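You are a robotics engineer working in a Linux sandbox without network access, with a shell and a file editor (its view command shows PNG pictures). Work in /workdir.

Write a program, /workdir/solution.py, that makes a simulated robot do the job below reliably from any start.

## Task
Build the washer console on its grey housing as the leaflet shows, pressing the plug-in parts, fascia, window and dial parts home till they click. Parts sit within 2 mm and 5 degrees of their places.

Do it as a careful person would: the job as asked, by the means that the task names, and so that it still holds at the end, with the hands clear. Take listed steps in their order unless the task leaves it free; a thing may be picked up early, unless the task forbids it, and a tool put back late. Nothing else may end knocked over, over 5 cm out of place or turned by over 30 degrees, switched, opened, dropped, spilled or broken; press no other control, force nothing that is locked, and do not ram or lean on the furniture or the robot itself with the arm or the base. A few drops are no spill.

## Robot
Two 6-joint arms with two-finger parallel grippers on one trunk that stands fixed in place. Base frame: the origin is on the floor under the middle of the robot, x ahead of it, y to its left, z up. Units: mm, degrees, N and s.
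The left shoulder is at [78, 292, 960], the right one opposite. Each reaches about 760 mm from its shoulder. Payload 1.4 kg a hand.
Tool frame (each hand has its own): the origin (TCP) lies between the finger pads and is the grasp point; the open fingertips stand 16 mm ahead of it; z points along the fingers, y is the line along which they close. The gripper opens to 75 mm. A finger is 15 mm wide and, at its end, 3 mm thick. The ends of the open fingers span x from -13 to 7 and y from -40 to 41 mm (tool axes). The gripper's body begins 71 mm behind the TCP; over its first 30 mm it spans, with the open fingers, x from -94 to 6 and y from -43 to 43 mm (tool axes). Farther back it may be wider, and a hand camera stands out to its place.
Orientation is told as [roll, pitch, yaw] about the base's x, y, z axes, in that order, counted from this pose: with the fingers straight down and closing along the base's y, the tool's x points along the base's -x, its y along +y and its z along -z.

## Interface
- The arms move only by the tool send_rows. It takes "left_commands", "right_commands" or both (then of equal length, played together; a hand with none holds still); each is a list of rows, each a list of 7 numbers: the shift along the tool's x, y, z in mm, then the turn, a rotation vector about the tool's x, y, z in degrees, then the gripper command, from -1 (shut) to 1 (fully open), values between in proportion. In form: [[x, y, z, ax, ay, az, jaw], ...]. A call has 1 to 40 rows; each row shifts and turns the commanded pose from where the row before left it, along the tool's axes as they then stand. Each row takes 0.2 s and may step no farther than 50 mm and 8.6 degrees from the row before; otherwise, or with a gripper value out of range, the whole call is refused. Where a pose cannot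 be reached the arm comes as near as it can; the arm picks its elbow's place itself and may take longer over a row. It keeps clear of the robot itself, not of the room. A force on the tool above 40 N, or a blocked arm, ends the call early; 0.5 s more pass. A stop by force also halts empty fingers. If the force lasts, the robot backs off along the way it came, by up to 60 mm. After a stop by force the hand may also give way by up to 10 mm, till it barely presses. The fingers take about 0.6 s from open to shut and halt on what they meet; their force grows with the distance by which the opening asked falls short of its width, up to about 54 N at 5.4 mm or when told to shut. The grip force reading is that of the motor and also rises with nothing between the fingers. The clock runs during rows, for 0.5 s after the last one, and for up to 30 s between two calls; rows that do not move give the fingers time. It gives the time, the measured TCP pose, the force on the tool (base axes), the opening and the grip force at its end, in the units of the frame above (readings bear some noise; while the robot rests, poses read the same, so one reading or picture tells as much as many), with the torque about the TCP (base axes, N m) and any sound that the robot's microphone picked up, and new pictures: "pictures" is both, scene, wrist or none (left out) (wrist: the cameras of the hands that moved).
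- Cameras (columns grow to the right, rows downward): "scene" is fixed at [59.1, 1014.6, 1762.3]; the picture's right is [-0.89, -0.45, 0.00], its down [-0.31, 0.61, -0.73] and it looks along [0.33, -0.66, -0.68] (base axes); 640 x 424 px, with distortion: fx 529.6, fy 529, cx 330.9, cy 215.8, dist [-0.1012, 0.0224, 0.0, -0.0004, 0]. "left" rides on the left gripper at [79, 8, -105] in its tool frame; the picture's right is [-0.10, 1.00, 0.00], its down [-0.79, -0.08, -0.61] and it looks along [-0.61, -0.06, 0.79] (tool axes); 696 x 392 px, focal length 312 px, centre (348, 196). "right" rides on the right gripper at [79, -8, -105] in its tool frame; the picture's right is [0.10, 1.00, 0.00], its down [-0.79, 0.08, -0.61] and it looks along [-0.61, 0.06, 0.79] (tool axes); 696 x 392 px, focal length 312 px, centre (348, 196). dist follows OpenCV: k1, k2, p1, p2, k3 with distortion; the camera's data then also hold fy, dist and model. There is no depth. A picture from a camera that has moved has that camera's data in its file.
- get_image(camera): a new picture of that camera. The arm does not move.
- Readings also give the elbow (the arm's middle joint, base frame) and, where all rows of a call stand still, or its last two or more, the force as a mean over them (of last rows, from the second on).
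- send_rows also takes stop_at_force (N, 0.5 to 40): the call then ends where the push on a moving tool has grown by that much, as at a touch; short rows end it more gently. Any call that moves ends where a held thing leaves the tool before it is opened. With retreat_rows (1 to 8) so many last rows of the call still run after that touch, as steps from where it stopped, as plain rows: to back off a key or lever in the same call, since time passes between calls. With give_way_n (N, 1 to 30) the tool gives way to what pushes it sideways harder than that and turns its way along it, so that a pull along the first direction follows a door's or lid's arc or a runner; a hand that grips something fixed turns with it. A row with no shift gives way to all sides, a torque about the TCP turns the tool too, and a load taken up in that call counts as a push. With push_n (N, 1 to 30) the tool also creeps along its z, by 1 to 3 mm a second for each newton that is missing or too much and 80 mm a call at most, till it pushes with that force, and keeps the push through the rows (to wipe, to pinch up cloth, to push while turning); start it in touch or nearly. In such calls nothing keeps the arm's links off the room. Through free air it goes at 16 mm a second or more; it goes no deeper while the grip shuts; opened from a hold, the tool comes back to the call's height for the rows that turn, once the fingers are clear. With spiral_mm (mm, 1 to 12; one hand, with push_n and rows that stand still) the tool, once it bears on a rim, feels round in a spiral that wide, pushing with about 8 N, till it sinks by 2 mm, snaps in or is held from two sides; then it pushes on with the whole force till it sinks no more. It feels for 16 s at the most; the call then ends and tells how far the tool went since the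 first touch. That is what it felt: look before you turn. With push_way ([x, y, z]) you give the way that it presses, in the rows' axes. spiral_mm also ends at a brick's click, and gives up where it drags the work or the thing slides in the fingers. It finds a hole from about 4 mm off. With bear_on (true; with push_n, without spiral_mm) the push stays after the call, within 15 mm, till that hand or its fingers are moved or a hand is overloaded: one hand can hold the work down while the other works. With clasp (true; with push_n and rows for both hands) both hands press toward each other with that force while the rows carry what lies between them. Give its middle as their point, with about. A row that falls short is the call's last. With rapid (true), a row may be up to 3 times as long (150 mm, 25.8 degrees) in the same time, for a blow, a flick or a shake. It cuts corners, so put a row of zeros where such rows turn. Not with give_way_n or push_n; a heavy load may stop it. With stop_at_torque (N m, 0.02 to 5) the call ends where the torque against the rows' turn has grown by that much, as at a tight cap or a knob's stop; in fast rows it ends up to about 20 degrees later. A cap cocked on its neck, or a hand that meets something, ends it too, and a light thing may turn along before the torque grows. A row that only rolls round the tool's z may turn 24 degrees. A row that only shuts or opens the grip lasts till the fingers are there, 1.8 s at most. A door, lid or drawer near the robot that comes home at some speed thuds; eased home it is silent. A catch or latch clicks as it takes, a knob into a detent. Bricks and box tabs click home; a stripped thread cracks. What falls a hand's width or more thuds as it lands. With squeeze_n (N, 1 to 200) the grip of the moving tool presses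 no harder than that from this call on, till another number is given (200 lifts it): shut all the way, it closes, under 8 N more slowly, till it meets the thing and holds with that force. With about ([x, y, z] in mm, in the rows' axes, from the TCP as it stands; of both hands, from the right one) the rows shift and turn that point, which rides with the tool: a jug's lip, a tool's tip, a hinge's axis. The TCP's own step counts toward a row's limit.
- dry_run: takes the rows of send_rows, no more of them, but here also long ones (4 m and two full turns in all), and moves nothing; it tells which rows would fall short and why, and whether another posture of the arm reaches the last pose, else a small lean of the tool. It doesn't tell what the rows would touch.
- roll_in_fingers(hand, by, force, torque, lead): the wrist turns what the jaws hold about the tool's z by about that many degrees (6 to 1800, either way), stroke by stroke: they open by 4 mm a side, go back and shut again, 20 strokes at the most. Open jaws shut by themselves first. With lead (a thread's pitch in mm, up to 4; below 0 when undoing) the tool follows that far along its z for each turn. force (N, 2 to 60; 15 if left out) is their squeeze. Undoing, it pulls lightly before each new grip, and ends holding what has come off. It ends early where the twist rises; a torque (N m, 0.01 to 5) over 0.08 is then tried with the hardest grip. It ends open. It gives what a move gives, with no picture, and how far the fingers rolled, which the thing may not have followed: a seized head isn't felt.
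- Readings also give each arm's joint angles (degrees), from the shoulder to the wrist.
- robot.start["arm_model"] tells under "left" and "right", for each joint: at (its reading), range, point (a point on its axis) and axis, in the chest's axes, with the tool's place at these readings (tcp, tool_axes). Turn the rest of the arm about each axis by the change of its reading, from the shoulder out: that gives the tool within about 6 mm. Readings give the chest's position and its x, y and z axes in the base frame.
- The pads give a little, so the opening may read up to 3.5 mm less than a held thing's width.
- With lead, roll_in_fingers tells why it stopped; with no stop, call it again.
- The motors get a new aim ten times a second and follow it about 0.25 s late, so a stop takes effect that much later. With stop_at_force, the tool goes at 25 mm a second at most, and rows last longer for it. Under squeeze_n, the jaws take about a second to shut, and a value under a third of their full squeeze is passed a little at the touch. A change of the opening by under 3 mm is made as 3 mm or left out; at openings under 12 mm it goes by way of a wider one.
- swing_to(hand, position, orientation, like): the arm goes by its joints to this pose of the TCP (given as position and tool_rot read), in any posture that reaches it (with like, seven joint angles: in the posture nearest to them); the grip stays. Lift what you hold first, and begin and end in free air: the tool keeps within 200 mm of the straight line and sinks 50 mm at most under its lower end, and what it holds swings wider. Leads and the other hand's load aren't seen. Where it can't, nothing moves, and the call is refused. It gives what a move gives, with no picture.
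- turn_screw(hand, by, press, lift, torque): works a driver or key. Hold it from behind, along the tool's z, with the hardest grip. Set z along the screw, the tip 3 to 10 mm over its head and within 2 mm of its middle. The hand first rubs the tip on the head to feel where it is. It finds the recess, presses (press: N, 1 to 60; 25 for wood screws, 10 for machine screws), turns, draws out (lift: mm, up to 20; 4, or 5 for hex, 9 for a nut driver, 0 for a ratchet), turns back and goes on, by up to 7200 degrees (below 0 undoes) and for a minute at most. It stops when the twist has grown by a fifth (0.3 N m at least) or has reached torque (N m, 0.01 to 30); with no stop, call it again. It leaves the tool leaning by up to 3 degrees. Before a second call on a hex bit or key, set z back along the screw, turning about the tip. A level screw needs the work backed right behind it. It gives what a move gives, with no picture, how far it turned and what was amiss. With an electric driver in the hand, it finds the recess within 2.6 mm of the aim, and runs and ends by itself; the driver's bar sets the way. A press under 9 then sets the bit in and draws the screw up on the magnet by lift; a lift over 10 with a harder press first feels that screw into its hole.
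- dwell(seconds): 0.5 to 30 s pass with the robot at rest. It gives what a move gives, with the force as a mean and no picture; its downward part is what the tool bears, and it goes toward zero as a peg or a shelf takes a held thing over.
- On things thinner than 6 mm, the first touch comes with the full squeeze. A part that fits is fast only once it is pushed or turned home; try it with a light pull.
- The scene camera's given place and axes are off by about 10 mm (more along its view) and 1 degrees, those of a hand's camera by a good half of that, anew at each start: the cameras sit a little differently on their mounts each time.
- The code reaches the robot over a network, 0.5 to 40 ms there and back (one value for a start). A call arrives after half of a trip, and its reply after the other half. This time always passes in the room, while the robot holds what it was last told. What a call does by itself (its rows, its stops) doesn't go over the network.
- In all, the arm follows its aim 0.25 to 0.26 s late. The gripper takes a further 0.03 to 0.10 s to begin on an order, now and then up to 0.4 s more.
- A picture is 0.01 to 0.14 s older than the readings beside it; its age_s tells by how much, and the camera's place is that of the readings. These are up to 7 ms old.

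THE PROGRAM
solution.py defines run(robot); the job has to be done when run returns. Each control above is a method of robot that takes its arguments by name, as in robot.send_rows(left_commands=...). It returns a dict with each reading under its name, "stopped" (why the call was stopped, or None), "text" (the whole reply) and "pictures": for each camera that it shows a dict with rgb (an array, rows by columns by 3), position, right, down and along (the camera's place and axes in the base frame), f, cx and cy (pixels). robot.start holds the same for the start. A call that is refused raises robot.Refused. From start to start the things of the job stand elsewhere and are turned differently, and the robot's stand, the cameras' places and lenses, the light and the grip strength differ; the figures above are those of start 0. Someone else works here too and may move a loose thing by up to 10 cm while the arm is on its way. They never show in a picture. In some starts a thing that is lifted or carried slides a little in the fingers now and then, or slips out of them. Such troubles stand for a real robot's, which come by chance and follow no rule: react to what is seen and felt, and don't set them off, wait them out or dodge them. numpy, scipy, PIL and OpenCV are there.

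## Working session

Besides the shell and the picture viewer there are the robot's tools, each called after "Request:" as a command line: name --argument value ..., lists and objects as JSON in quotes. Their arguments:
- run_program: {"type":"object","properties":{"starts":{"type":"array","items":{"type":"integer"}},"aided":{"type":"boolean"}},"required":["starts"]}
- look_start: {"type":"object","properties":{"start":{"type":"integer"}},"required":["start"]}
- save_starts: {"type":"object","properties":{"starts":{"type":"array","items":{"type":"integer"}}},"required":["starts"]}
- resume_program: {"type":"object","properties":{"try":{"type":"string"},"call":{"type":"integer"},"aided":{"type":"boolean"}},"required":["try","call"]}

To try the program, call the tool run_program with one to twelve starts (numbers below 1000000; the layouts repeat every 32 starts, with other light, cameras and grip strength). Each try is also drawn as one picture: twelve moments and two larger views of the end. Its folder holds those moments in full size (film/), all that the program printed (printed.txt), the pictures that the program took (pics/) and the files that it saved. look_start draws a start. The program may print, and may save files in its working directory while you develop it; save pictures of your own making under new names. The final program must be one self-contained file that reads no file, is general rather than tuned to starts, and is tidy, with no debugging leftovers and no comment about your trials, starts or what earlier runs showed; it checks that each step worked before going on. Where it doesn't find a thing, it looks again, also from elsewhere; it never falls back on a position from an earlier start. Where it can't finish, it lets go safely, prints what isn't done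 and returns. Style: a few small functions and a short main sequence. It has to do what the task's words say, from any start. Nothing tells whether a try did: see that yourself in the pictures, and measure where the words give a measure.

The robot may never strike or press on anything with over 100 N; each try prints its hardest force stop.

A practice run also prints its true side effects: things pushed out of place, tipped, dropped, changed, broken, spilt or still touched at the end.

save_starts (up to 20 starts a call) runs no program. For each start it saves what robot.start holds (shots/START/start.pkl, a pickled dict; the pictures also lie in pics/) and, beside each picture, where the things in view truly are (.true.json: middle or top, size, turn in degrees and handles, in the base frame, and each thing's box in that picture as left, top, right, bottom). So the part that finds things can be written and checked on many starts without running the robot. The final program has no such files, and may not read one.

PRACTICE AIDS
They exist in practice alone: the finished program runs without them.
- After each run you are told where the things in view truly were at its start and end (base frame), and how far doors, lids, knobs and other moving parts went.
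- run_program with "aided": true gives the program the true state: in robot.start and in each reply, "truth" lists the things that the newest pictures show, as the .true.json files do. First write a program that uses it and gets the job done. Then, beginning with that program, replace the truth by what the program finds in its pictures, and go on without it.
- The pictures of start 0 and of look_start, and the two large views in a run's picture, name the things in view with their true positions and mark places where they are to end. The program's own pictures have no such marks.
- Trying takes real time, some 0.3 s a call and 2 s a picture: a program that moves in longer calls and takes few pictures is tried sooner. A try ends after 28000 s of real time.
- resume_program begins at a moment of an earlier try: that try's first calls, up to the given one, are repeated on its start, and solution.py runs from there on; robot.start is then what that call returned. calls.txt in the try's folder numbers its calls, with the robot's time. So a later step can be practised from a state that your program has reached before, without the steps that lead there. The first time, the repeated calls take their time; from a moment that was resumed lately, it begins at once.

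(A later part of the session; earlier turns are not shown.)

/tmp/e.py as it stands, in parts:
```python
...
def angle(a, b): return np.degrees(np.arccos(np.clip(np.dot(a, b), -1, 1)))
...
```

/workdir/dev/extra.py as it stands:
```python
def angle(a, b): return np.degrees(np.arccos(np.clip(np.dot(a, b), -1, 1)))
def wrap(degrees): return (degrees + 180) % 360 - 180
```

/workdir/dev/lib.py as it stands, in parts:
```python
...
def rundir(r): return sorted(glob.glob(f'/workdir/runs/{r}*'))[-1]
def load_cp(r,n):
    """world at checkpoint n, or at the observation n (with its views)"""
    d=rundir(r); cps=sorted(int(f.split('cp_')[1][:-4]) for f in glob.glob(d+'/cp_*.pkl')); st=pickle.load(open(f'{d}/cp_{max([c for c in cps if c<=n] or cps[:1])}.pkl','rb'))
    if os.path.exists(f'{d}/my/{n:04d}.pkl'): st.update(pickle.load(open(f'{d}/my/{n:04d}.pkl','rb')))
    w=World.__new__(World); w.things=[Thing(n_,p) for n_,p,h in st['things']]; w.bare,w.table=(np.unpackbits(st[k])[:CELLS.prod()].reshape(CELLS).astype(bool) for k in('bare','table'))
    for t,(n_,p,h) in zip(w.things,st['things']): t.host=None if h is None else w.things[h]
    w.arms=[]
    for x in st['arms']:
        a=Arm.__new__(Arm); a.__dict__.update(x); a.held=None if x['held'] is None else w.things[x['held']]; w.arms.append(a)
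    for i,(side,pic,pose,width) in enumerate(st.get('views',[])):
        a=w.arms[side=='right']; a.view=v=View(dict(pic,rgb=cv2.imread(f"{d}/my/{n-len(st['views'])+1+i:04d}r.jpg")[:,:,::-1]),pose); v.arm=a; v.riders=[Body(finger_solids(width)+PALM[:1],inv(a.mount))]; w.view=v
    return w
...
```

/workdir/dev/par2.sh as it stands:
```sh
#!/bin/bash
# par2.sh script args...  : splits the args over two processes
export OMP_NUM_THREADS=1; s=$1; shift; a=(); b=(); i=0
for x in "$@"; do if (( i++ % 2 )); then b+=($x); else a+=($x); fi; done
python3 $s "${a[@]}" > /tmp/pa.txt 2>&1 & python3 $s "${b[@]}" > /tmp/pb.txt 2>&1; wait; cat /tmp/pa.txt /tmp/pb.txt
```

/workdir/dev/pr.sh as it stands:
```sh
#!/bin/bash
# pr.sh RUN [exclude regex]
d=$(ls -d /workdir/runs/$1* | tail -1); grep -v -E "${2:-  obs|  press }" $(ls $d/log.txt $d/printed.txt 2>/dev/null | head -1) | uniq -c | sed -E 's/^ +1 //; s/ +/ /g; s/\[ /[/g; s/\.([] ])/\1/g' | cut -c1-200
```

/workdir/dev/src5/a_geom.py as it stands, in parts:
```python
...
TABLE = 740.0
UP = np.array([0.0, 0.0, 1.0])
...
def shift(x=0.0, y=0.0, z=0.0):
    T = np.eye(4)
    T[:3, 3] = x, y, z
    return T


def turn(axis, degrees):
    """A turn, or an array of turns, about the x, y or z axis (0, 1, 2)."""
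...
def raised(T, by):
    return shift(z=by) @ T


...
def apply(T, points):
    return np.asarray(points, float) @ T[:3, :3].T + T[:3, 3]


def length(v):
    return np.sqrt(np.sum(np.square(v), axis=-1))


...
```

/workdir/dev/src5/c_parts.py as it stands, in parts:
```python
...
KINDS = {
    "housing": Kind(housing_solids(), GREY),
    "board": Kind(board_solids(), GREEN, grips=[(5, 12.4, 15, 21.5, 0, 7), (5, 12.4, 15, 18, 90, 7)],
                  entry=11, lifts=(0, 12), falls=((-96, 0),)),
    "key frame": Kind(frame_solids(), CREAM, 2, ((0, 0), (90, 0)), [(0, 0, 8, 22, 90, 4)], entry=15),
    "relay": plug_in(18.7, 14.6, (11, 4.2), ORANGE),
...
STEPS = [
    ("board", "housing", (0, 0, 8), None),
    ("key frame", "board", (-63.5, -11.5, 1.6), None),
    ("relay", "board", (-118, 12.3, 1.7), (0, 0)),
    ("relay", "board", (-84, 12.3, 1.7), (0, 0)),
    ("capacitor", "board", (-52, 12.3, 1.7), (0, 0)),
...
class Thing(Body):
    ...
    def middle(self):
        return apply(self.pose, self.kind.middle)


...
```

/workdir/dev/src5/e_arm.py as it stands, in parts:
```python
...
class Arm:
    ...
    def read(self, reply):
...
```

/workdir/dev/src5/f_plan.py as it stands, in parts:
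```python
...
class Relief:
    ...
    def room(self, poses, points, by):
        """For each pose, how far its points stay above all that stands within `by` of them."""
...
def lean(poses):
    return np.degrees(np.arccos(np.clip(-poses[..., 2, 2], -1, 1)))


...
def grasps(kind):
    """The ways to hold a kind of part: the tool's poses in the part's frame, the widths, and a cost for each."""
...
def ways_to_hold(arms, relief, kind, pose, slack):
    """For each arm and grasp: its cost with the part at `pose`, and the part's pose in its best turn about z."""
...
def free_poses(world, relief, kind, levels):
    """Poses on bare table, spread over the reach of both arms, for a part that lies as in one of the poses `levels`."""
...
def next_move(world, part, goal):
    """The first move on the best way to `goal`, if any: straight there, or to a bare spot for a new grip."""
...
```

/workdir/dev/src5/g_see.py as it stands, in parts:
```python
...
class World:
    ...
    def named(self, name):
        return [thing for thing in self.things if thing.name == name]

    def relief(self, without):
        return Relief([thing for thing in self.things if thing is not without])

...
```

Request:
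run_program --starts '[124,125,126,127]'

```text
start 124: the program ran to its end; ended at 2264 s after 981 calls; force stops 0; side effects: none; picture: runs/059_start124/film.png
truly, at the start (base frame, mm): console housing middle [410.0, 60.0, 749.0], turned -89.0 degrees; circuit board middle [320.0, 75.0, 763.0], turned -87.0 degrees; key frame middle [665.0, 318.0, 746.0], turned -133.0 degrees; red push key middle [317.0, 324.0, 755.0], turned 43.0 degrees; blue push key middle [300.0, -215.0, 755.0], turned -124.0 degrees; grey push key middle [570.0, 201.0, 755.0], turned -173.0 degrees; grey push key middle [225.0, -127.0, 755.0], turned -156.0 degrees; grey push key middle [279.0, 307.0, 755.0], turned -63.0 degrees; green push key middle [593.0, -93.0, 755.0], turned -153.0 degrees; light ring middle [575.0, -190.0, 751.0], turned -105.0 degrees; console fascia middle [505.0, 50.0, 756.0], turned -90.0 degrees; relay middle [549.0, 261.0, 747.0], turned -44.0 degrees; relay middle [429.0, 438.0, 747.0], turned -56.0 degrees; film capacitor middle [263.0, 264.0, 745.0], turned 109.0 degrees; buzzer middle [259.0, 160.0, 748.0], turned -121.0 degrees; time display middle [219.0, 353.0, 746.0], turned 111.0 degrees
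truly, at the end (base frame, mm): 
Stopped: stopped in row 11 (left hand): the held thing left the tool; the commanded pose is now the measured one. Not built in: capacitor, buzzer, display, rotor, light ring, red key, blue key, grey key, grey key, grey key, green key, fascia, window, bezel, knob, cap.
cpu 373 real 1309 mem 626; 509 stopped in row 11 (left hand): the held thing left the tool; the commanded pose is now the measured one; 510 the capacitor has slipped out; drag capacitor

start 125: the program ran to its end; ended at 3378 s after 1489 calls; force stops 0; side effects: none; picture: runs/059_start125/film.png
truly, at the start (base frame, mm): console housing middle [459.0, -73.0, 749.0], turned -88.0 degrees; circuit board middle [359.0, -52.0, 763.0], turned -92.0 degrees; key frame middle [605.0, 270.0, 746.0], turned 113.0 degrees; red push key middle [287.0, 5.0, 755.0], turned -164.0 degrees; blue push key middle [273.0, -177.0, 755.0], turned -149.0 degrees; grey push key middle [254.0, 66.0, 755.0], turned 138.0 degrees; grey push key middle [417.0, -447.0, 755.0], turned -12.0 degrees; grey push key middle [250.0, -212.0, 755.0], turned 166.0 degrees; green push key middle [241.0, -12.0, 755.0], turned -166.0 degrees; light ring middle [575.0, -310.0, 751.0], turned 101.0 degrees; console fascia middle [576.0, -32.0, 756.0], turned -103.0 degrees; relay middle [385.0, 149.0, 747.0], turned -20.0 degrees; relay middle [338.0, 289.0, 747.0], turned -1.0 degrees; film capacitor middle [542.0, 166.0, 745.0], turned -78.0 degrees; buzzer middle [469.0, 358.0, 748.0], turned 143.0 degrees; time display middle [392.0, 293.0, 746.0], turned -128.0 degrees
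truly, at the end (base frame, mm): console housing middle [464.0, -73.0, 749.0], turned -87.0 degrees; green push key middle [452.0, -63.0, 768.0], turned 122.0 degrees; light ring middle [469.0, -183.0, 761.0], turned 93.0 degrees; console fascia middle [464.0, -73.0, 761.0], turned -87.0 degrees; time display middle [466.0, -119.0, 764.0], turned -88.0 degrees; display window middle [466.0, -119.0, 779.0], turned 92.0 degrees; dial bezel middle [469.0, -183.0, 779.0], turned 131.0 degrees; programme grip middle [469.0, -183.0, 794.0], turned 97.0 degrees; centre cap middle [469.0, -183.0, 805.0], turned -33.0 degrees; trim holder middle [470.0, -315.0, 746.0], turned -90.0 degrees; plug-in parts holder middle [470.0, 212.0, 746.0], turned -90.0 degrees
cpu 574 real 2156 mem 679; 269 stopped in row 10 (left hand): the held thing left the tool; the commanded pose is now the measured one; 270 the relay has slipped out; 728 stopped in row 7 (right hand): the held thing left the tool; the commanded pose is now the measured one; 730 the rotor has slipped out; 847 stopped in row 3 (right hand): the held thing left the tool; the commanded pose is now the measured one; 849 the light ring has slipped out; 924 stopped in row 3 (left hand): the held thing left the tool; the commanded pose is now the measured one; 925 the red key has slipped out; 1462 the cap lies in its seat but has not clicked; poke cap True

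start 126: the program ran to its end; ended at 3260 s after 1441 calls; force stops 0; side effects: none; picture: runs/059_start126/film.png
truly, at the start (base frame, mm): console housing middle [421.0, 17.0, 749.0], turned -93.0 degrees; circuit board middle [315.0, 50.0, 763.0], turned -90.0 degrees; key frame middle [639.0, 362.0, 746.0], turned 137.0 degrees; red push key middle [251.0, -54.0, 755.0], turned -33.0 degrees; blue push key middle [563.0, 98.0, 755.0], turned 53.0 degrees; grey push key middle [249.0, 410.0, 755.0], turned 97.0 degrees; grey push key middle [238.0, -256.0, 755.0], turned 87.0 degrees; grey push key middle [244.0, -150.0, 755.0], turned 127.0 degrees; green push key middle [201.0, 295.0, 755.0], turned 137.0 degrees; light ring middle [219.0, 98.0, 751.0], turned -93.0 degrees; console fascia middle [505.0, 50.0, 756.0], turned -90.0 degrees; relay middle [302.0, 252.0, 747.0], turned 141.0 degrees; relay middle [359.0, 35.0, 747.0], turned -84.0 degrees; film capacitor middle [337.0, 333.0, 745.0], turned -83.0 degrees; buzzer middle [570.0, 207.0, 748.0], turned 22.0 degrees; time display middle [224.0, 210.0, 746.0], turned 99.0 degrees
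truly, at the end (base frame, mm): console housing middle [427.0, 16.0, 749.0], turned -93.0 degrees; red push key middle [423.0, 133.0, 768.0], turned -141.0 degrees; blue push key middle [422.0, 111.0, 768.0], turned -12.0 degrees; grey push key middle [420.0, 90.0, 768.0], turned -26.0 degrees; grey push key middle [418.0, 49.0, 768.0], turned 37.0 degrees; grey push key middle [419.0, 69.0, 768.0], turned -26.0 degrees; green push key middle [417.0, 27.0, 768.0], turned -32.0 degrees; console fascia middle [427.0, 16.0, 761.0], turned -93.0 degrees; time display middle [425.0, -30.0, 764.0], turned -93.0 degrees; display window middle [424.0, -30.0, 779.0], turned -93.0 degrees; dial bezel middle [420.0, -93.0, 779.0], turned -15.0 degrees; programme grip middle [421.0, -94.0, 794.0], turned -82.0 degrees; centre cap middle [421.0, -94.0, 805.0], turned 164.0 degrees; plug-in parts holder middle [420.0, 312.0, 746.0], turned -90.0 degrees; trim holder middle [358.0, -246.0, 746.0], turned -110.0 degrees
cpu 593 real 2174 mem 634; 555 the display is not in the fingers; 1118 the green key has moved

start 127: the program ran to its end; ended at 3105 s after 1359 calls; force stops 0; side effects: none; picture: runs/059_start127/film.png
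truly, at the start (base frame, mm): console housing middle [459.0, -103.0, 749.0], turned -96.0 degrees; circuit board middle [350.0, -76.0, 763.0], turned -90.0 degrees; key frame middle [606.0, 180.0, 746.0], turned -85.0 degrees; red push key middle [268.0, 18.0, 755.0], turned 55.0 degrees; blue push key middle [284.0, -124.0, 755.0], turned -100.0 degrees; grey push key middle [278.0, -245.0, 755.0], turned -85.0 degrees; grey push key middle [262.0, -174.0, 755.0], turned 87.0 degrees; grey push key middle [299.0, -200.0, 755.0], turned 95.0 degrees; green push key middle [300.0, 135.0, 755.0], turned -141.0 degrees; light ring middle [620.0, -373.0, 751.0], turned 152.0 degrees; console fascia middle [566.0, -99.0, 756.0], turned -88.0 degrees; relay middle [528.0, 296.0, 747.0], turned -40.0 degrees; relay middle [734.0, 127.0, 747.0], turned 113.0 degrees; film capacitor middle [389.0, 157.0, 745.0], turned 144.0 degrees; buzzer middle [257.0, -75.0, 748.0], turned 10.0 degrees; time display middle [540.0, 167.0, 752.0], turned -69.0 degrees
truly, at the end (base frame, mm): console housing middle [466.0, -106.0, 749.0], turned -96.0 degrees; red push key middle [467.0, 10.0, 768.0], turned 124.0 degrees; blue push key middle [465.0, -11.0, 768.0], turned -159.0 degrees; grey push key middle [460.0, -52.0, 768.0], turned -152.0 degrees; grey push key middle [463.0, -32.0, 768.0], turned -9.0 degrees; grey push key middle [458.0, -73.0, 768.0], turned 44.0 degrees; green push key middle [456.0, -94.0, 768.0], turned -177.0 degrees; console fascia middle [466.0, -106.0, 761.0], turned -96.0 degrees; time display middle [461.0, -152.0, 764.0], turned -96.0 degrees; display window middle [461.0, -152.0, 779.0], turned 84.0 degrees; dial bezel middle [454.0, -215.0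, 779.0], turned -103.0 degrees; programme grip middle [454.0, -216.0, 794.0], turned -168.0 degrees; centre cap middle [454.0, -216.0, 805.0], turned 34.0 degrees; trim holder middle [487.0, -395.0, 746.0], turned -87.0 degrees
cpu 593 real 2195 mem 630;
```

```bash
cd /workdir; dev/pr.sh 059_start124 | grep -v "clear way" | awk '$1>440' | head -150
```

```text
 441 misfit is_in_mouth [0.7 5.3] [0.6 0.4 5.2 0.7 -0.5 -0.1]
 445 # snap 
 446 PRESS True
 449 CHECKPOINT DONE relay cpu 208 real 719 mem 626
 459 found capacitor [267 262 745] yaw 108 tilt 90 moved 0.4 2 best 0.61
 459 MOVE capacitor left w 18 cost 0.2 via [385 442] tilt 90 leans 0 0
 463 there edges 0.63 share 0.91 moved [-0.2 -0 0 ]
 469 there edges 0.55 share 0.80 moved [0.1 -0.1 0 ]
 472 shut 17.20
 474 taken w 17.20 in hand [-0 0.1 0.3 0.2 -1.4 0.1]
 477 guess 0.52 [0 0.4 0.2 0.2 0 -0 ]
 477 load [-0.2 0 0.2 0 0.2 0 ] sup 0.51 base 0.00 w 17.20
 493 found capacitor [380 450 745] yaw -150 tilt 90 moved 0.5 0 best 0.64
 493 MOVE capacitor left w 18 cost 0.7 final leans 35 55
 497 there edges 0.52 share 0.85 moved [0.2 -0.3 0 ]
 503 there edges 0.52 share 0.81 moved [0.2 0.3 0 ]
 505 shut 16.90
 507 taken w 16.90 in hand [-0 0 1.1 -0.3 1.9 0.4]
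 509 # stopped in row 11 (left hand): the held thing left the tool; the commanded pose is now the measured one
 509 TROUBLE stopped in row 11 (left hand): the held thing left the tool; the commanded pose is now the measured one
 510 TROUBLE the capacitor has slipped out
 513 recovered
 524 found capacitor [401 425 750] yaw 156 tilt 180 moved 52.7 108 best 0.39
 534 found capacitor [401 425 750] yaw 153 tilt 180 moved 0.4 0 best 0.49
 534 MOVE capacitor left w 11 cost -0.5 via [380 450] tilt 180 leans 5 5
 538 there edges 0.39 share 0.82 moved [-0.2 -0 0 ]
 545 there edges 0.30 share 0.72 moved [-0.2 0.4 0 ]
 547 shut 10.20
 549 taken w 10.20 in hand [-0.8 -0.1 -0.4 -0 -3.9 0.1]
 552 guess 0.36 [0.3 0 -0.5 0 -0.2 -0 ]
 552 load [0.1 -0 -0.1 0.1 -0.4 -0.1] sup 0.36 base 0.00 w 10.20
 568 found capacitor [380 450 750] yaw -147 tilt 180 moved 1.1 0 best 0.49
 568 MOVE capacitor left w 18 cost 6.5 via [268 445] tilt 90 leans 55 35
 568 DRAG capacitor left [57.4 -40 0 ] lean 5 roll -0.02 [16.4 8.3 -1.1]
 572 there edges 0.59 share 0.88 moved [-0 0.1 0 ]
 574 there edges 0.53 share 0.87 moved [0 0.3 0 ]
 596 found capacitor [379 449 750] yaw 33 tilt 180 moved 69.9 0 best 0.37
 606 found capacitor [379 449 750] yaw 33 tilt 180 moved 0.1 0 best 0.48
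 606 MOVE capacitor left w 11 cost -0.5 via [248 -12] tilt 180 leans 0 0
 610 there edges 0.43 share 0.82 moved [-0.1 -0.2 -0 ]
 616 there edges 0.33 share 0.71 moved [0.1 0.1 0 ]
 620 shut 10.20
 622 taken w 10.20 in hand [-0.3 -0 0.7 0 -2.3 -0.1]
 625 guess 0.35 [-0.3 -0 -0.5 0.1 0.1 0.1]
 625 load [0 -0 -0.2 -0.1 0.1 0.1] sup 0.36 base 0.73 w 10.20
 643 found capacitor [248 -11 750] yaw -58 tilt 180 moved 1.0 0 best 0.43
 643 MOVE capacitor left w 11 cost -0.5 via [248 -12] tilt 180 leans 5 5
 649 there edges 0.44 share 0.81 moved [-0.6 -0.1 0 ]
 655 there edges 0.35 share 0.71 moved [0.2 0 0 ]
 657 shut 10.20
 659 taken w 10.20 in hand [-0.8 -0.1 0.1 -0.6 -1.3 0.1]
 662 guess 0.34 [-0.3 -0 -0.6 0.1 0.1 0.1]
 662 load [0.1 -0.1 -0.2 -0.2 0.1 0.1] sup 0.34 base 0.71 w 10.20
 680 found capacitor [248 -11 750] yaw -58 tilt 180 moved 0.9 0 best 0.39
 680 MOVE capacitor left w 11 cost -0.5 via [248 -12] tilt 180 leans 5 5
 686 there edges 0.45 share 0.79 moved [-0.5 -0.1 0 ]
 692 there edges 0.31 share 0.70 moved [0.2 -0 -0 ]
 696 shut 10.20
 698 taken w 10.20 in hand [0.5 -0 0.8 0.2 -1.3 0.2]
 701 guess 0.34 [-0.3 -0 -0.6 -0 0.1 -0.1]
 701 load [0.1 0 -0.1 0 -0.1 -0 ] sup 0.33 base 0.71 w 10.20
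 719 found capacitor [249 -12 750] yaw -57 tilt 180 moved 0.7 0 best 0.37
 719 MOVE capacitor left w 11 cost -0.5 via [248 -12] tilt 180 leans 5 5
 725 there edges 0.40 share 0.81 moved [-0.4 -0.1 0 ]
 731 there edges 0.32 share 0.71 moved [0.2 0.1 0 ]
 735 shut 10.20
 737 taken w 10.20 in hand [0 -0.1 -1.7 -0 -1.5 -0.2]
 740 guess 0.35 [-0.3 -0 -0.5 0 0.2 0 ]
 740 load [0.1 -0 -0.1 -0.1 -0.3 -0 ] sup 0.35 base 0.72 w 10.20
 758 found capacitor [248 -12 750] yaw -56 tilt 179 moved 0.7 0 best 0.40
 758 MOVE capacitor left w 11 cost -0.5 via [248 -12] tilt 179 leans 5 5
 764 there edges 0.43 share 0.80 moved [-0.5 -0.3 0 ]
 770 there edges 0.31 share 0.71 moved [0.2 0.1 0 ]
 772 shut 10.20
 774 taken w 10.20 in hand [0.4 -0 -0.8 -0.1 -2.1 0.3]
 777 guess 0.33 [-0.3 -0 -0.6 0.1 0.1 0 ]
 777 load [0.1 -0 -0.2 -0.1 -0.1 0 ] sup 0.31 base 0.71 w 10.20
 794 found capacitor [248 -13 750] yaw -54 tilt 179 moved 0.5 0 best 0.40
 794 MOVE capacitor left w 11 cost -0.5 via [248 -12] tilt 179 leans 5 5
 800 there edges 0.39 share 0.80 moved [-0.4 -0.4 0 ]
 806 there edges 0.30 share 0.66 moved [0.1 0.2 0 ]
 809 shut 10.20
 811 taken w 10.20 in hand [0.2 -0.1 -0.9 -0.2 -2.3 -0.1]
 814 guess 0.37 [-0.3 -0 -0.6 0.1 0.1 0 ]
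 814 load [0.1 0 -0.1 -0.2 -0.1 0 ] sup 0.36 base 0.64 w 10.20
 832 found capacitor [204 16 750] yaw 125 tilt 180 moved 52.8 0 best 0.44
 844 found capacitor [204 16 750] yaw 127 tilt 180 moved 0.2 0 best 0.45
 844 MOVE capacitor right w 11 cost -0.4 via [380 -450] tilt 180 leans 20 20
 850 there edges 0.32 share 0.80 moved [0.2 0.1 0 ]
 857 there edges 0.27 share 0.75 moved [-0.2 0 0 ]
 861 shut 10.20
 863 taken w 10.20 in hand [-0.9 -0 0.7 0 -0.9 0.2]
 866 guess 0.32 [0 0 -0.3 0.2 0.2 0 ]
 866 load [0.1 -0 -0.1 0.2 1.3 0 ] sup 0.28 base 0.00 w 10.20
 884 found capacitor [379 -452 750] yaw -112 tilt 179 moved 0.6 0 best 0.43
 884 MOVE capacitor right w 11 cost -0.5 via [380 -450] tilt 179 leans 5 5
 888 there edges 0.51 share 0.89 moved [-0.7 -0 0 ]
 895 there edges 0.47 share 0.83 moved [0.1 -0.1 0 ]
 897 shut 10.20
 899 taken w 10.20 in hand [0.3 -0 0.2 0 -0.7 -0 ]
 903 guess 0.29 [-0.4 -0 -0.6 -0.1 0.7 0 ]
 903 load [0.3 0 -0.1 -0 -0.9 0 ] sup 0.28 base 0.00 w 10.00
 920 found capacitor [380 -450 750] yaw 38 tilt 179 moved 0.8 0 best 0.41
 920 MOVE capacitor right w 11 cost -0.6 via [380 -450] tilt 179 leans 5 5
 924 there edges 0.41 share 0.84 moved [0.5 0.4 0 ]
 930 there edges 0.36 share 0.72 moved [0.1 -0.2 0 ]
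 932 shut 10.20
 934 taken w 10.20 in hand [0.5 0 -0 -0.3 -1.8 0.3]
 937 guess 0.29 [-0.3 0 -0.5 -0 0.3 0 ]
 937 load [0.2 0 -0.1 -0 -0.6 0.1] sup 0.29 base 0.00 w 10.20
 953 found capacitor [381 -451 750] yaw 37 tilt 180 moved 0.5 0 best 0.44
 953 MOVE capacitor right w 11 cost -0.6 via [380 -450] tilt 180 leans 5 5
 957 there edges 0.44 share 0.85 moved [0.1 0.2 0 ]
 963 there edges 0.32 share 0.73 moved [0.3 -0.1 0 ]
 965 shut 10.20
 967 taken w 10.20 in hand [-0.2 0 -0.5 -0.1 -1.8 -0 ]
 970 guess 0.31 [-0.4 0 -0.6 0 0.8 0 ]
 970 load [0.3 -0 -0.1 -0.1 -0.7 0 ] sup 0.30 base 0.00 w 10.20
 979 recovered
```

View /workdir/runs/059_start124/film.png

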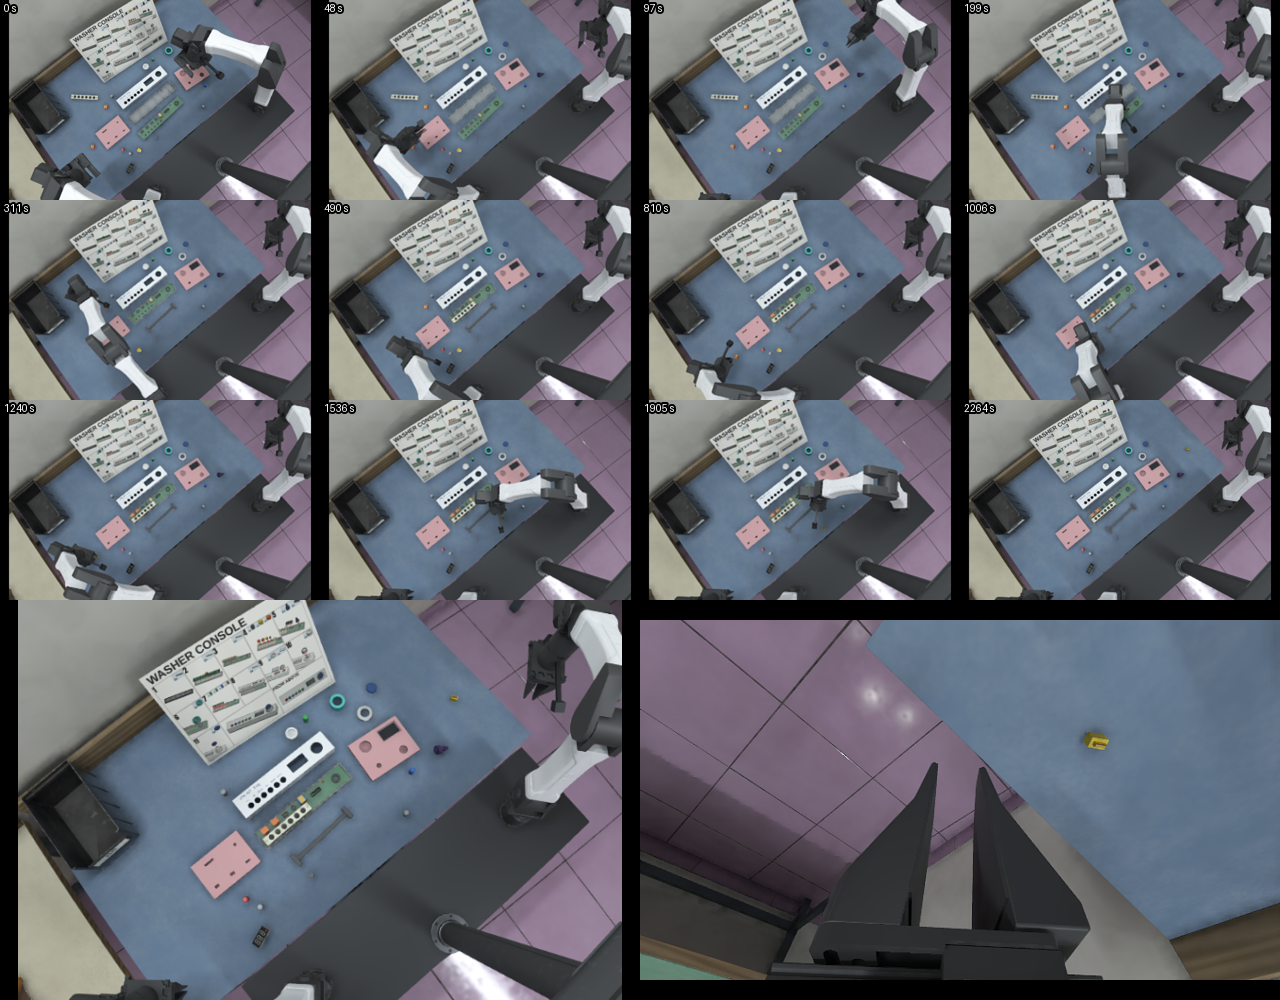

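```bash
cd /workdir; cat dev/droptest.py; cat dev/flip2.py | head -40; cat dev/stats.py
```

```text
# dev only: lets each part fall once during its first carry, to exercise the recovery
ALIAS={'console housing':'housing','circuit board':'board','console fascia':'fascia','film capacitor':'capacitor','time display':'display','selector rotor':'rotor','display window':'window','dial bezel':'bezel','programme grip':'knob','centre cap':'cap','trim holder':'dial tray','parts holder':'plug tray'}
DROPPED=[]; RNG=np.random.default_rng(); ONLY=None
_glide=Arm.glide
def glide(self,poses):
    if not self.held or self.held in DROPPED or (ONLY and self.held.name not in ONLY): return _glide(self,poses)
    aims=[aim for a,b in itertools.pairwise([self.aim,*map(self.as_told,poses)]) for aim in between(a,b,38,7.6)][:35]
    angles=joints(self.sign,np.array([self.aim]*2+aims+[aims[-1]]*2))
    aims=[links(self.sign,q)[-1] for q in ndimage.convolve1d(angles,np.array([1,2,3,2,1])/9,axis=0,mode='nearest')]
    way=np.cumsum([0]+[length((a-b)[:3,3]) for a,b in itertools.pairwise(aims)])
    k=max(1,int(np.searchsorted(way,RNG.uniform(0,way[-1])))-1); aims=aims[:k+2]
    rows=self.rows(aims)
    for r in rows[k:]: r[6]=float(np.clip((self.width+12)/37.5-1,-1,1))
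    self.read(self.robot.send_rows(**{self.side+'_commands':rows})); self.aim=self.told
    DROPPED.append(self.held); P('DROP',self.held.name,f'row {k} of {len(way)} at',self.held.middle().round(),f'tilt {angle(self.held.pose[:3,2],UP):.0f}')
    self.grip(0)
    raise Trouble('dropped')
Arm.glide=glide
def _truth(r,b,w,t):
    tr=[x for a in w.arms for x in (getattr(a,'seen',None) or []) if ALIAS.get(x['name'],x['name'].replace(' push',''))==t.name]
    if tr and t in DROPPED:
        x=min(tr,key=lambda x:length(t.middle()-x['centre'])); P('  truth',x['centre'],'yaw',x.get('yaw'),'tilt',x.get('tilt'))
wrap_fn('find_again',_truth,lambda w,t:[setattr(a,'seen',[]) for a in w.arms])
wrap_fn('look',lambda r,b,a,*x,**k:setattr(a,'seen',getattr(a,'seen',[])+(a.reply.get('truth') or [])),cls=Arm)
def _steps(w,steps):
    for step in steps:
        try: install(w,*step)
        except Lost as e:
            P('LOST',step[0],e); NOTES.append(f'LOST {step[0]}'); recover(w)
            if step[0] in('board','fascia'): break
    for a in w.arms*2:
        with contextlib.suppress(Trouble): park(w,a)
def _run(robot):
    w=World(robot); survey(w); _steps(w,STEPS)
def _resume(spy):
    w=restore(spy,RESUME); _steps(w,STEPS[sum(t.host is not None for t in w.things):][:UPTO])
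exec(open('/workdir/dev/lib.py').read())
w=load_cp('054_start21',114); b=w.named('board')[0]; h=w.named('housing')[0]
b.pose=shift(474,106,740)@turn(2,-86)@b.kind.all_rests[1]
tools,widths,skew=pinches(b); r=w.relief(b); c=np.array([awkwardness(a,r,tools,np.minimum(widths+9,75))+skew for a in w.arms])
tip = -42 * np.round(b.pose[2, 1] / 1.7); puts=places_aside(w,r,Thing('board',b.pose@turn(0,tip))); print(tip,len(puts),angle(puts[0][:3,2],UP))
for s,n in list(zip(*np.unravel_index(np.argsort(c,axis=None)[:60],c.shape)))[::5]:
    g=inv(b.pose)@tools[n]; print(s,widths[n],round(c[s,n],2),g[:3,3],round(lean(tools[n])),b.distance(apply(tools[n],hand_points(widths[n]+9)[0])).min(),awkwardness(w.arms[s],r,puts@g,np.full(len(puts),widths[n]+9),gripping=False).min())
import glob,sys,re,collections
T=collections.defaultdict(list)
for f in sorted(glob.glob('/workdir/runs/*/log.txt')):
    if f.split('/')[3]<sys.argv[1]: continue
    n=0
    for l in open(f):
        if ' lined ' in l: pass
        if 'misfit' in l and ('fit_in' in l or 'is_in_mouth' in l) and last.split()[1] in('obs','#'): n+=1
        m=re.search(r'DONE (.*) cpu',l)
        if m: T[m[1]].append(n); n=0
        last=l
for k,v in T.items(): print(f'{k:12s}',*v)
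```

```bash
cd /workdir; cat > dev/resttest.py <<'E'
exec(open('/workdir/dev/lib.py').read())
run='059_start124'; d=rundir(run)
rng=np.random.default_rng(1)
def chain(w,part,goal):
    out=[]
    for i in range(6):
        m=next_move(w,part,goal)
        if not m: out.append('none'); break
        out.append(f"{m.arm.side[0]}{m.width:.0f} c{m.cost:.1f} {lean(m.pick@m.grasp):.0f}/{lean(m.put@m.grasp):.0f}"+(' FINAL' if m.final else f' t{angle(m.put[:3,2],UP):.0f}'))
        if m.final: break
        part.pose=m.put
    return ' > '.join(out)
for name in sys.argv[1:]:
    name=name.replace('_',' ')
    w=load_cp('059_start126',62); k=[s[0] for s in STEPS].index(name)
    w=load_cp('059_start126',sorted(int(f.split('cp_')[1][:-4]) for f in glob.glob(rundir('059_start126')+'/cp_*.pkl'))[k])
    _,host,place,cl=STEPS[k]; part=[t for t in w.named(name) if not t.host][0]; goal=w.named(host)[0].pose@shift(*place)
    for rest in part.kind.all_rests:
        for trial in range(2):
            while 1:
                part.pose=shift(rng.uniform(230,560),rng.uniform(-480,480),TABLE)@turn(2,rng.uniform(0,360))@rest
                if w.relief(part).room(part.pose[None],part.kind.surface,15)[0]>-1: break
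            print(name,f'tilt {angle(part.pose[:3,2],UP):.0f}',part.middle().round(),':',chain(w,part,goal),flush=True)
E
time dev/par2.sh dev/resttest.py relay capacitor buzzer display rotor light_ring red_key knob key_frame
```

```text
relay tilt 90 [399. 432. 747.] : l19 c0.0 0/0 t90 > l19 c0.5 35/55 FINAL
relay tilt 90 [ 543. -181.  747.] : r19 c0.1 10/10 t90 > r19 c0.5 35/55 FINAL
relay tilt 0 [339. 277. 750.] : l19 c0.0 5/5 FINAL
relay tilt 0 [ 400. -369.  750.] : r19 c0.2 35/35 FINAL
relay tilt 90 [243.  27. 749.] : l15 c0.1 10/10 t90 > l15 c0.5 35/55 t0 > l19 c0.0 5/5 FINAL
relay tilt 90 [251. 136. 749.] : l15 c0.8 35/55 t0 > l19 c0.0 5/5 FINAL
relay tilt 180 [279. 307. 750.] : l19 c0.0 0/0 t180 > l19 c0.6 35/55 t90 > l19 c0.5 35/55 FINAL
relay tilt 180 [ 293. -402.  750.] : r19 c0.0 0/0 t180 > r19 c0.6 35/55 t90 > r19 c0.7 35/55 FINAL
buzzer tilt 0 [514. 361. 748.] : l14 c0.0 5/5 FINAL
buzzer tilt 0 [ 320. -473.  748.] : r14 c0.0 15/15 FINAL
buzzer tilt 90 [ 548. -335.  747.] : r14 c0.1 0/0 t90 > r14 c0.5 35/55 FINAL
buzzer tilt 90 [503. 370. 747.] : l14 c0.1 0/0 t90 > l14 c0.5 35/55 FINAL
buzzer tilt 180 [311. 258. 748.] : l13 c-0.1 0/0 t180 > l14 c-0.3 25/25 t180 > l14 c-0.3 15/15 t180 > l14 c-0.3 15/15 t180 > l14 c-0.3 15/15 t180 > l14 c-0.3 15/15 t180
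buzzer tilt 180 [ 504. -420.  748.] : r14 c-0.3 5/5 t180 > r14 c-0.3 0/0 t180 > r14 c-0.3 0/0 t180 > r14 c-0.3 0/0 t180 > r14 c-0.3 0/0 t180 > r14 c-0.3 0/0 t180
rotor tilt 107 [ 284. -120.  750.] : l25 c0.1 22/47 t38 > r14 c0.1 23/15 FINAL
rotor tilt 107 [ 458. -309.  750.] : r25 c0.2 22/47 t38 > r14 c0.1 23/15 FINAL
rotor tilt 0 [265. 128. 761.] : r14 c0.0 5/5 FINAL
rotor tilt 0 [343.  42. 761.] : r14 c0.0 0/0 FINAL
rotor tilt 38 [ 559. -247.  760.] : r25 c0.1 7/45 FINAL
rotor tilt 38 [ 460. -356.  760.] : r14 c0.1 13/25 FINAL
red key tilt 0 [369. 158. 754.] : l14 c0.0 0/0 FINAL
red key tilt 0 [551. 264. 754.] : l14 c0.0 0/0 FINAL
red key tilt 90 [ 510. -361.  747.] : r14 c0.5 45/45 FINAL
red key tilt 90 [ 292. -103.  747.] : r14 c0.1 0/0 t90 > l14 c0.5 50/40 FINAL
key frame tilt 0 [296. 469. 746.] : l22 c0.1 0/0 FINAL
key frame tilt 0 [ 529. -464.  746.] : r22 c0.1 15/15 FINAL
key frame tilt 90 [255. 444. 751.] : l12 c-0.6 0/42 t48 > l23 c-0.1 0/0 t48 > l23 c-0.1 0/0 t48 > l23 c-0.1 0/0 t48 > l23 c-0.1 0/0 t48 > l23 c-0.1 0/0 t48
key frame tilt 90 [545. 285. 751.] : l12 c-0.7 0/42 t48 > l23 c-0.1 0/0 t48 > l23 c-0.1 0/0 t48 > l23 c-0.1 0/0 t48 > l23 c-0.1 0/0 t48 > l23 c-0.1 0/0 t48
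capacitor tilt 90 [399. 432. 745.] : l18 c0.0 0/0 t90 > l18 c0.7 35/55 FINAL
capacitor tilt 90 [ 543. -181.  745.] : r18 c0.1 10/10 t90 > r18 c0.7 35/55 FINAL
capacitor tilt 0 [339. 277. 750.] : l18 c0.0 5/5 FINAL
capacitor tilt 0 [ 400. -369.  750.] : r18 c0.1 20/20 FINAL
capacitor tilt 90 [243.  27. 749.] : l11 c0.1 10/10 t90 > l11 c0.5 35/55 FINAL
capacitor tilt 90 [251. 136. 749.] : l11 c0.9 35/55 FINAL
capacitor tilt 180 [279. 307. 750.] : l11 c-0.5 5/5 t180 > l11 c-0.5 0/0 t180 > l11 c-0.5 0/0 t180 > l11 c-0.5 0/0 t180 > l11 c-0.5 0/0 t180 > l11 c-0.5 0/0 t180
capacitor tilt 180 [ 293. -402.  750.] : r11 c-0.5 5/5 t180 > r11 c-0.5 0/0 t180 > r11 c-0.5 0/0 t180 > r11 c-0.5 0/0 t180 > r11 c-0.5 0/0 t180 > r11 c-0.5 0/0 t180
display tilt 22 [ 320. -473.  746.] : r24 c0.6 22/0 FINAL
display tilt 22 [ 548. -335.  746.] : r50 c0.0 7/7 t22 > r24 c0.6 22/0 FINAL
display tilt 55 [238. 167. 751.] : l50 c0.2 0/55 FINAL
display tilt 55 [311. 258. 751.] : l50 c0.0 0/0 t55 > l50 c0.0 0/55 FINAL
display tilt 90 [ 504. -420.  752.] : r50 c0.2 40/28 t22 > r24 c0.6 22/0 FINAL
display tilt 90 [ 284. -120.  752.] : r50 c0.1 20/48 t22 > r24 c0.6 22/0 FINAL
display tilt 90 [ 458. -309.  752.] : r50 c0.6 35/55 FINAL
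display tilt 90 [265. 128. 752.] : l50 c0.0 5/5 t90 > l50 c0.3 35/55 FINAL
display tilt 180 [ 460. -356.  748.] : r50 c5.1 35/55 t90 > r50 c0.3 35/55 FINAL
display tilt 180 [551. 264. 748.] : l24 c0.2 0/0 t180 > l50 c4.9 35/55 t90 > r50 c0.3 40/28 t22 > r24 c0.6 22/0 FINAL
light ring tilt 0 [ 510. -361.  751.] : r41 c0.0 0/0 FINAL
light ring tilt 0 [ 292. -103.  751.] : r41 c0.0 0/0 FINAL
light ring tilt 90 [ 332. -100.  760.] : r41 c0.0 5/5 t90 > r41 c0.5 55/35 FINAL
light ring tilt 90 [296. 469. 760.] : l41 c0.0 0/0 t90 > l41 c0.5 40/50 FINAL
knob tilt 0 [356.   4. 749.] : r34 c0.0 0/0 FINAL
knob tilt 0 [393. 453. 749.] : l34 c0.1 20/20 FINAL
knob tilt 90 [ 529. -464.  757.] : r34 c0.1 10/10 t90 > r34 c0.4 50/40 FINAL
knob tilt 90 [ 560. -228.  757.] : r34 c0.3 50/40 FINAL
knob tilt 180 [514. 223. 749.] : l34 c5.4 35/55 t90 > r34 c0.3 50/40 FINAL
knob tilt 180 [325. 271. 749.] : l34 c5.4 35/55 t90 > r34 c0.3 50/40 FINAL
real	3m5.291s
user	5m29.102s
sys	0m3.235s
```

```bash
cd /workdir; cat > dev/dbg1.py <<'E'
exec(open('/workdir/dev/lib.py').read())
for name in ('relay','capacitor','buzzer','knob'):
    k=KINDS[name]; H,W,C=grasps(k); print(name)
    for g in k.grips:
        t=[round(float(np.degrees(np.arctan2(np.hypot(*h[:2,2])*np.sign(h[0,2]+h[1,2]),-h[2,2])))) for h,w in zip(H,W) if w==g[3] and length(apply(h,(1,0,16-g[5]))-g[:3])<.01]
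        print('  ',g,len(t),sorted(t)[:1],sorted(t)[-1:])
w=load_cp('059_start126',62)
for name in ('capacitor','buzzer'):
    part=w.named(name)[0]; k=part.kind; r=w.relief(part); H,W,C=grasps(k)
    lv=[raised(x,TABLE) for x in k.rests]
    best={}
    for i,l in enumerate(lv):
        st=free_poses(w,r,k,[l]); best[i]=np.min([ways_to_hold(w.arms,r,k,s,9)[0] for s in st],0).reshape(2,-1).min(0); print(name,i,len(st),np.isfinite(best[i]).sum())
    for i in best:
        for j in best:
            if i<j: print('   ',i,j,(best[i]+best[j]).min().round(2))
E
OMP_NUM_THREADS=1 python3 dev/dbg1.py
```

```text
relay
   (0, 0, 14.5, 18.7, 0, 4) 72 [-180] [175]
   (0, 0, 13, 18.7, 0, 2) 72 [-180] [175]
   (0, 0, 15.5, 14.6, 90, 4) 72 [-175] [180]
capacitor
   (0, 0, 14.5, 17.8, 0, 4) 72 [-180] [175]
   (0, 0, 13, 17.8, 0, 2) 72 [-180] [175]
   (0, 0, 15.5, 10.6, 90, 4) 72 [-175] [180]
buzzer
   (0, 0, 11.5, 14, 0, 4) 72 [-180] [175]
   (0, 0, 11.5, 14, 0, 2) 72 [-180] [175]
   (0, 0, 9, 14, 0, 2) 72 [-180] [175]
knob
   (0, 0, 12, 34, 0, 5) 72 [-180] [175]
capacitor 0 228 72
capacitor 1 114 60
capacitor 2 228 38
capacitor 3 114 41
    0 1 1.47
    0 2 inf
    0 3 inf
    1 2 1.15
    1 3 inf
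    2 3 inf
buzzer 0 19 59
buzzer 1 228 108
buzzer 2 19 43
    0 1 1.37
    0 2 inf
    1 2 inf
```

```bash
cd /workdir; for f in runs/0[45]*/log.txt; do awk -v r=$(basename $(dirname $f)) '/has slipped out|DROP /{s=$0; p=1} p&&/ found /{print r, "|", s, "|", $0; p=0} p&&/LOST/{print r,"|",s,"|",$0; p=0}' $f; done | sed -E 's/ +/ /g; s/TROUBLE the //; s/has slipped out/SLIP/' | cut -c1-190; ls runs | grep -E "^0[45]" | wc -l
```

```text
047_start104 | 709 rotor SLIP | 722 found rotor [317. 325. 760.] yaw -146 tilt 38 moved 3.0 2 best 0.42
047_start105 | 261 relay SLIP | 274 found relay [306. 397. 747.] yaw 95 tilt 90 moved 60.5 45 best 0.65
047_start106 | 1052 fascia SLIP | 1063 found fascia [565. -11. 757.] yaw -92 tilt 0 moved 1.9 0 best 0.63
054_start21 | 101 board SLIP | 192 LOST board the board can't be found
054_start23 | 102 board SLIP | 113 found board [311. -89. 763.] yaw -91 tilt 0 moved 28.5 0 best 0.51
054_start23 | 477 key frame SLIP | 499 found key frame [415. 171. 759.] yaw 134 tilt 1 moved 46.6 1 best 0.30
054_start23 | 580 relay SLIP | 593 found relay [283. 178. 747.] yaw 100 tilt 90 moved 4.3 12 best 0.61
054_start23 | 731 relay SLIP | 744 found relay [398. 142. 760.] yaw -175 tilt 90 moved 50.5 3 best 0.58
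054_start23 | 822 capacitor SLIP | 835 found capacitor [471. 234. 759.] yaw -102 tilt 90 moved 41.9 15 best 0.56
054_start23 | 975 buzzer SLIP | 989 found buzzer [327. 96. 748.] yaw -0 tilt 0 moved 50.5 0 best 0.61
054_start23 | 1065 display SLIP | 1078 found display [321. 198. 746.] yaw 1 tilt 23 moved 0.9 0 best 0.66
054_start23 | 1152 rotor SLIP | 1166 found rotor [413. 14. 769.] yaw 12 tilt 107 moved 50.2 59 best 0.30
054_start23 | 1230 rotor SLIP | 1242 found rotor [ 524. -239. 761.] yaw -0 tilt 0 moved 9.9 38 best 0.46
054_start23 | 1311 light ring SLIP | 1322 found light ring [ 423. -139. 762.] yaw -148 tilt 1 moved 15.9 1 best 0.38
054_start23 | 1394 red key SLIP | 1408 found red key [264. -25. 747.] yaw -4 tilt 90 moved 40.6 89 best 0.46
054_start23 | 1523 blue key SLIP | 1535 found blue key [306. 165. 747.] yaw 59 tilt 90 moved 7.4 163 best 0.36
054_start23 | 1632 grey key SLIP | 1648 found grey key [ 247. -219. 754.] yaw 31 tilt 2 moved 0.9 0 best 0.51
054_start23 | 1667 grey key SLIP | 1680 found grey key [212. 59. 754.] yaw 0 tilt 0 moved 0.3 1 best 0.51
054_start23 | 1698 grey key SLIP | 1710 found grey key [300. 117. 747.] yaw -106 tilt 90 moved 14.7 86 best 0.36
054_start23 | 1976 green key SLIP | 1988 found green key [491. -60. 747.] yaw -77 tilt 90 moved 50.9 91 best 0.38
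054_start23 | 2105 fascia SLIP | 2117 found fascia [556. 214. 757.] yaw -93 tilt 0 moved 3.8 0 best 0.41
054_start23 | 2246 fascia SLIP | 2259 found fascia [443. 295. 762.] yaw -2 tilt 12 moved 72.9 12 best 0.54
054_start23 | 2363 window SLIP | 2376 found window [ 444. -290. 757.] yaw 142 tilt 1 moved 19.4 2 best 0.52
054_start23 | 2449 bezel SLIP | 2462 found bezel [ 517. -265. 745.] yaw -0 tilt 0 moved 13.4 1 best 0.47
054_start23 | 2564 knob SLIP | 2575 found knob [ 508. -335. 749.] yaw -0 tilt 0 moved 37.6 2 best 0.60
054_start23 | 2652 cap SLIP | 2664 found cap [ 530. -324. 745.] yaw -1 tilt 0 moved 28.9 3 best 0.44
054_start25 | 103 board SLIP | 114 found board [412. -50. 764.] yaw -84 tilt 0 moved 28.4 1 best 0.54
054_start25 | 200 key frame SLIP | 213 found key frame [616. 152. 754.] yaw 143 tilt 7 moved 43.3 8 best 0.64
054_start25 | 330 relay SLIP | 342 found relay [342. 48. 750.] yaw 141 tilt 180 moved 27.8 90 best 0.59
054_start25 | 408 relay SLIP | 421 found relay [333. 136. 747.] yaw -89 tilt 90 moved 8.8 10 best 0.57
054_start25 | 597 capacitor SLIP | 611 found capacitor [427. 139. 745.] yaw -4 tilt 90 moved 6.1 9 best 0.64
054_start25 | 681 buzzer SLIP | 694 found buzzer [380. 199. 748.] yaw -0 tilt 0 moved 50.6 8 best 0.51
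054_start25 | 777 display SLIP | 790 found display [380. 196. 746.] yaw -33 tilt 22 moved 18.1 1 best 0.67
054_start25 | 865 rotor SLIP | 877 found rotor [326. -76. 750.] yaw 83 tilt 107 moved 16.9 8 best 0.38
054_start25 | 989 light ring SLIP | 1002 found light ring [ 517. -426. 751.] yaw 0 tilt 0 moved 30.1 2 best 0.31
054_start25 | 1084 red key SLIP | 1097 found red key [442. 238. 754.] yaw -0 tilt 0 moved 33.3 2 best 0.62
054_start25 | 1173 blue key SLIP | 1186 found blue key [ 421. -216. 754.] yaw -0 tilt 0 moved 35.0 6 best 0.58
054_start25 | 1319 grey key SLIP | 1333 found grey key [ 304. -382. 754.] yaw 19 tilt 1 moved 0.6 0 best 0.49
054_start25 | 1352 grey key SLIP | 1364 found grey key [ 334. -117. 754.] yaw 0 tilt 0 moved 0.7 1 best 0.48
054_start25 | 1385 grey key SLIP | 1400 found grey key [ 349. -108. 754.] yaw 0 tilt 0 moved 43.7 2 best 0.48
054_start25 | 1742 green key SLIP | 1754 found green key [ 391. -210. 754.] yaw 0 tilt 0 moved 64.1 1 best 0.55
054_start25 | 1845 fascia SLIP | 1858 found fascia [556. -60. 762.] yaw -91 tilt 13 moved 76.2 12 best 0.68
054_start25 | 1990 window SLIP | 2010 found window [ 562. -247. 758.] yaw 94 tilt 0 moved 66.4 1 best 0.45
054_start25 | 2119 bezel SLIP | 2139 found bezel [622. -21. 745.] yaw -0 tilt 0 moved 56.4 3 best 0.47
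054_start25 | 2387 knob SLIP | 2398 found knob [ 599. -183. 749.] yaw -0 tilt 0 moved 68.5 1 best 0.66
054_start25 | 2478 cap SLIP | 2499 found cap [ 422. -247. 745.] yaw 0 tilt 0 moved 23.4 1 best 0.32
056_start116 | 318 relay SLIP | 331 found relay [407. 389. 749.] yaw 47 tilt 90 moved 25.0 50 best 0.50
056_start116 | 359 relay SLIP | 372 found relay [373. 359. 750.] yaw 38 tilt 180 moved 17.4 91 best 0.37
056_start118 | 666 rotor SLIP | 679 found rotor [ 317. -187. 750.] yaw -127 tilt 107 moved 48.6 72 best 0.34
059_start124 | 510 capacitor SLIP | 524 found capacitor [401. 425. 750.] yaw 156 tilt 180 moved 52.7 108 best 0.39
059_start125 | 270 relay SLIP | 283 found relay [333. 336. 747.] yaw -179 tilt 90 moved 1.0 1 best 0.64
059_start125 | 730 rotor SLIP | 741 found rotor [ 341. -332. 750.] yaw -1 tilt 107 moved 28.3 12 best 0.47
059_start125 | 849 light ring SLIP | 862 found light ring [ 574. -308. 751.] yaw 1 tilt 0 moved 3.3 1 best 0.54
059_start125 | 925 red key SLIP | 937 found red key [287. 6. 754.] yaw 0 tilt 0 moved 0.6 0 best 0.59
58
```

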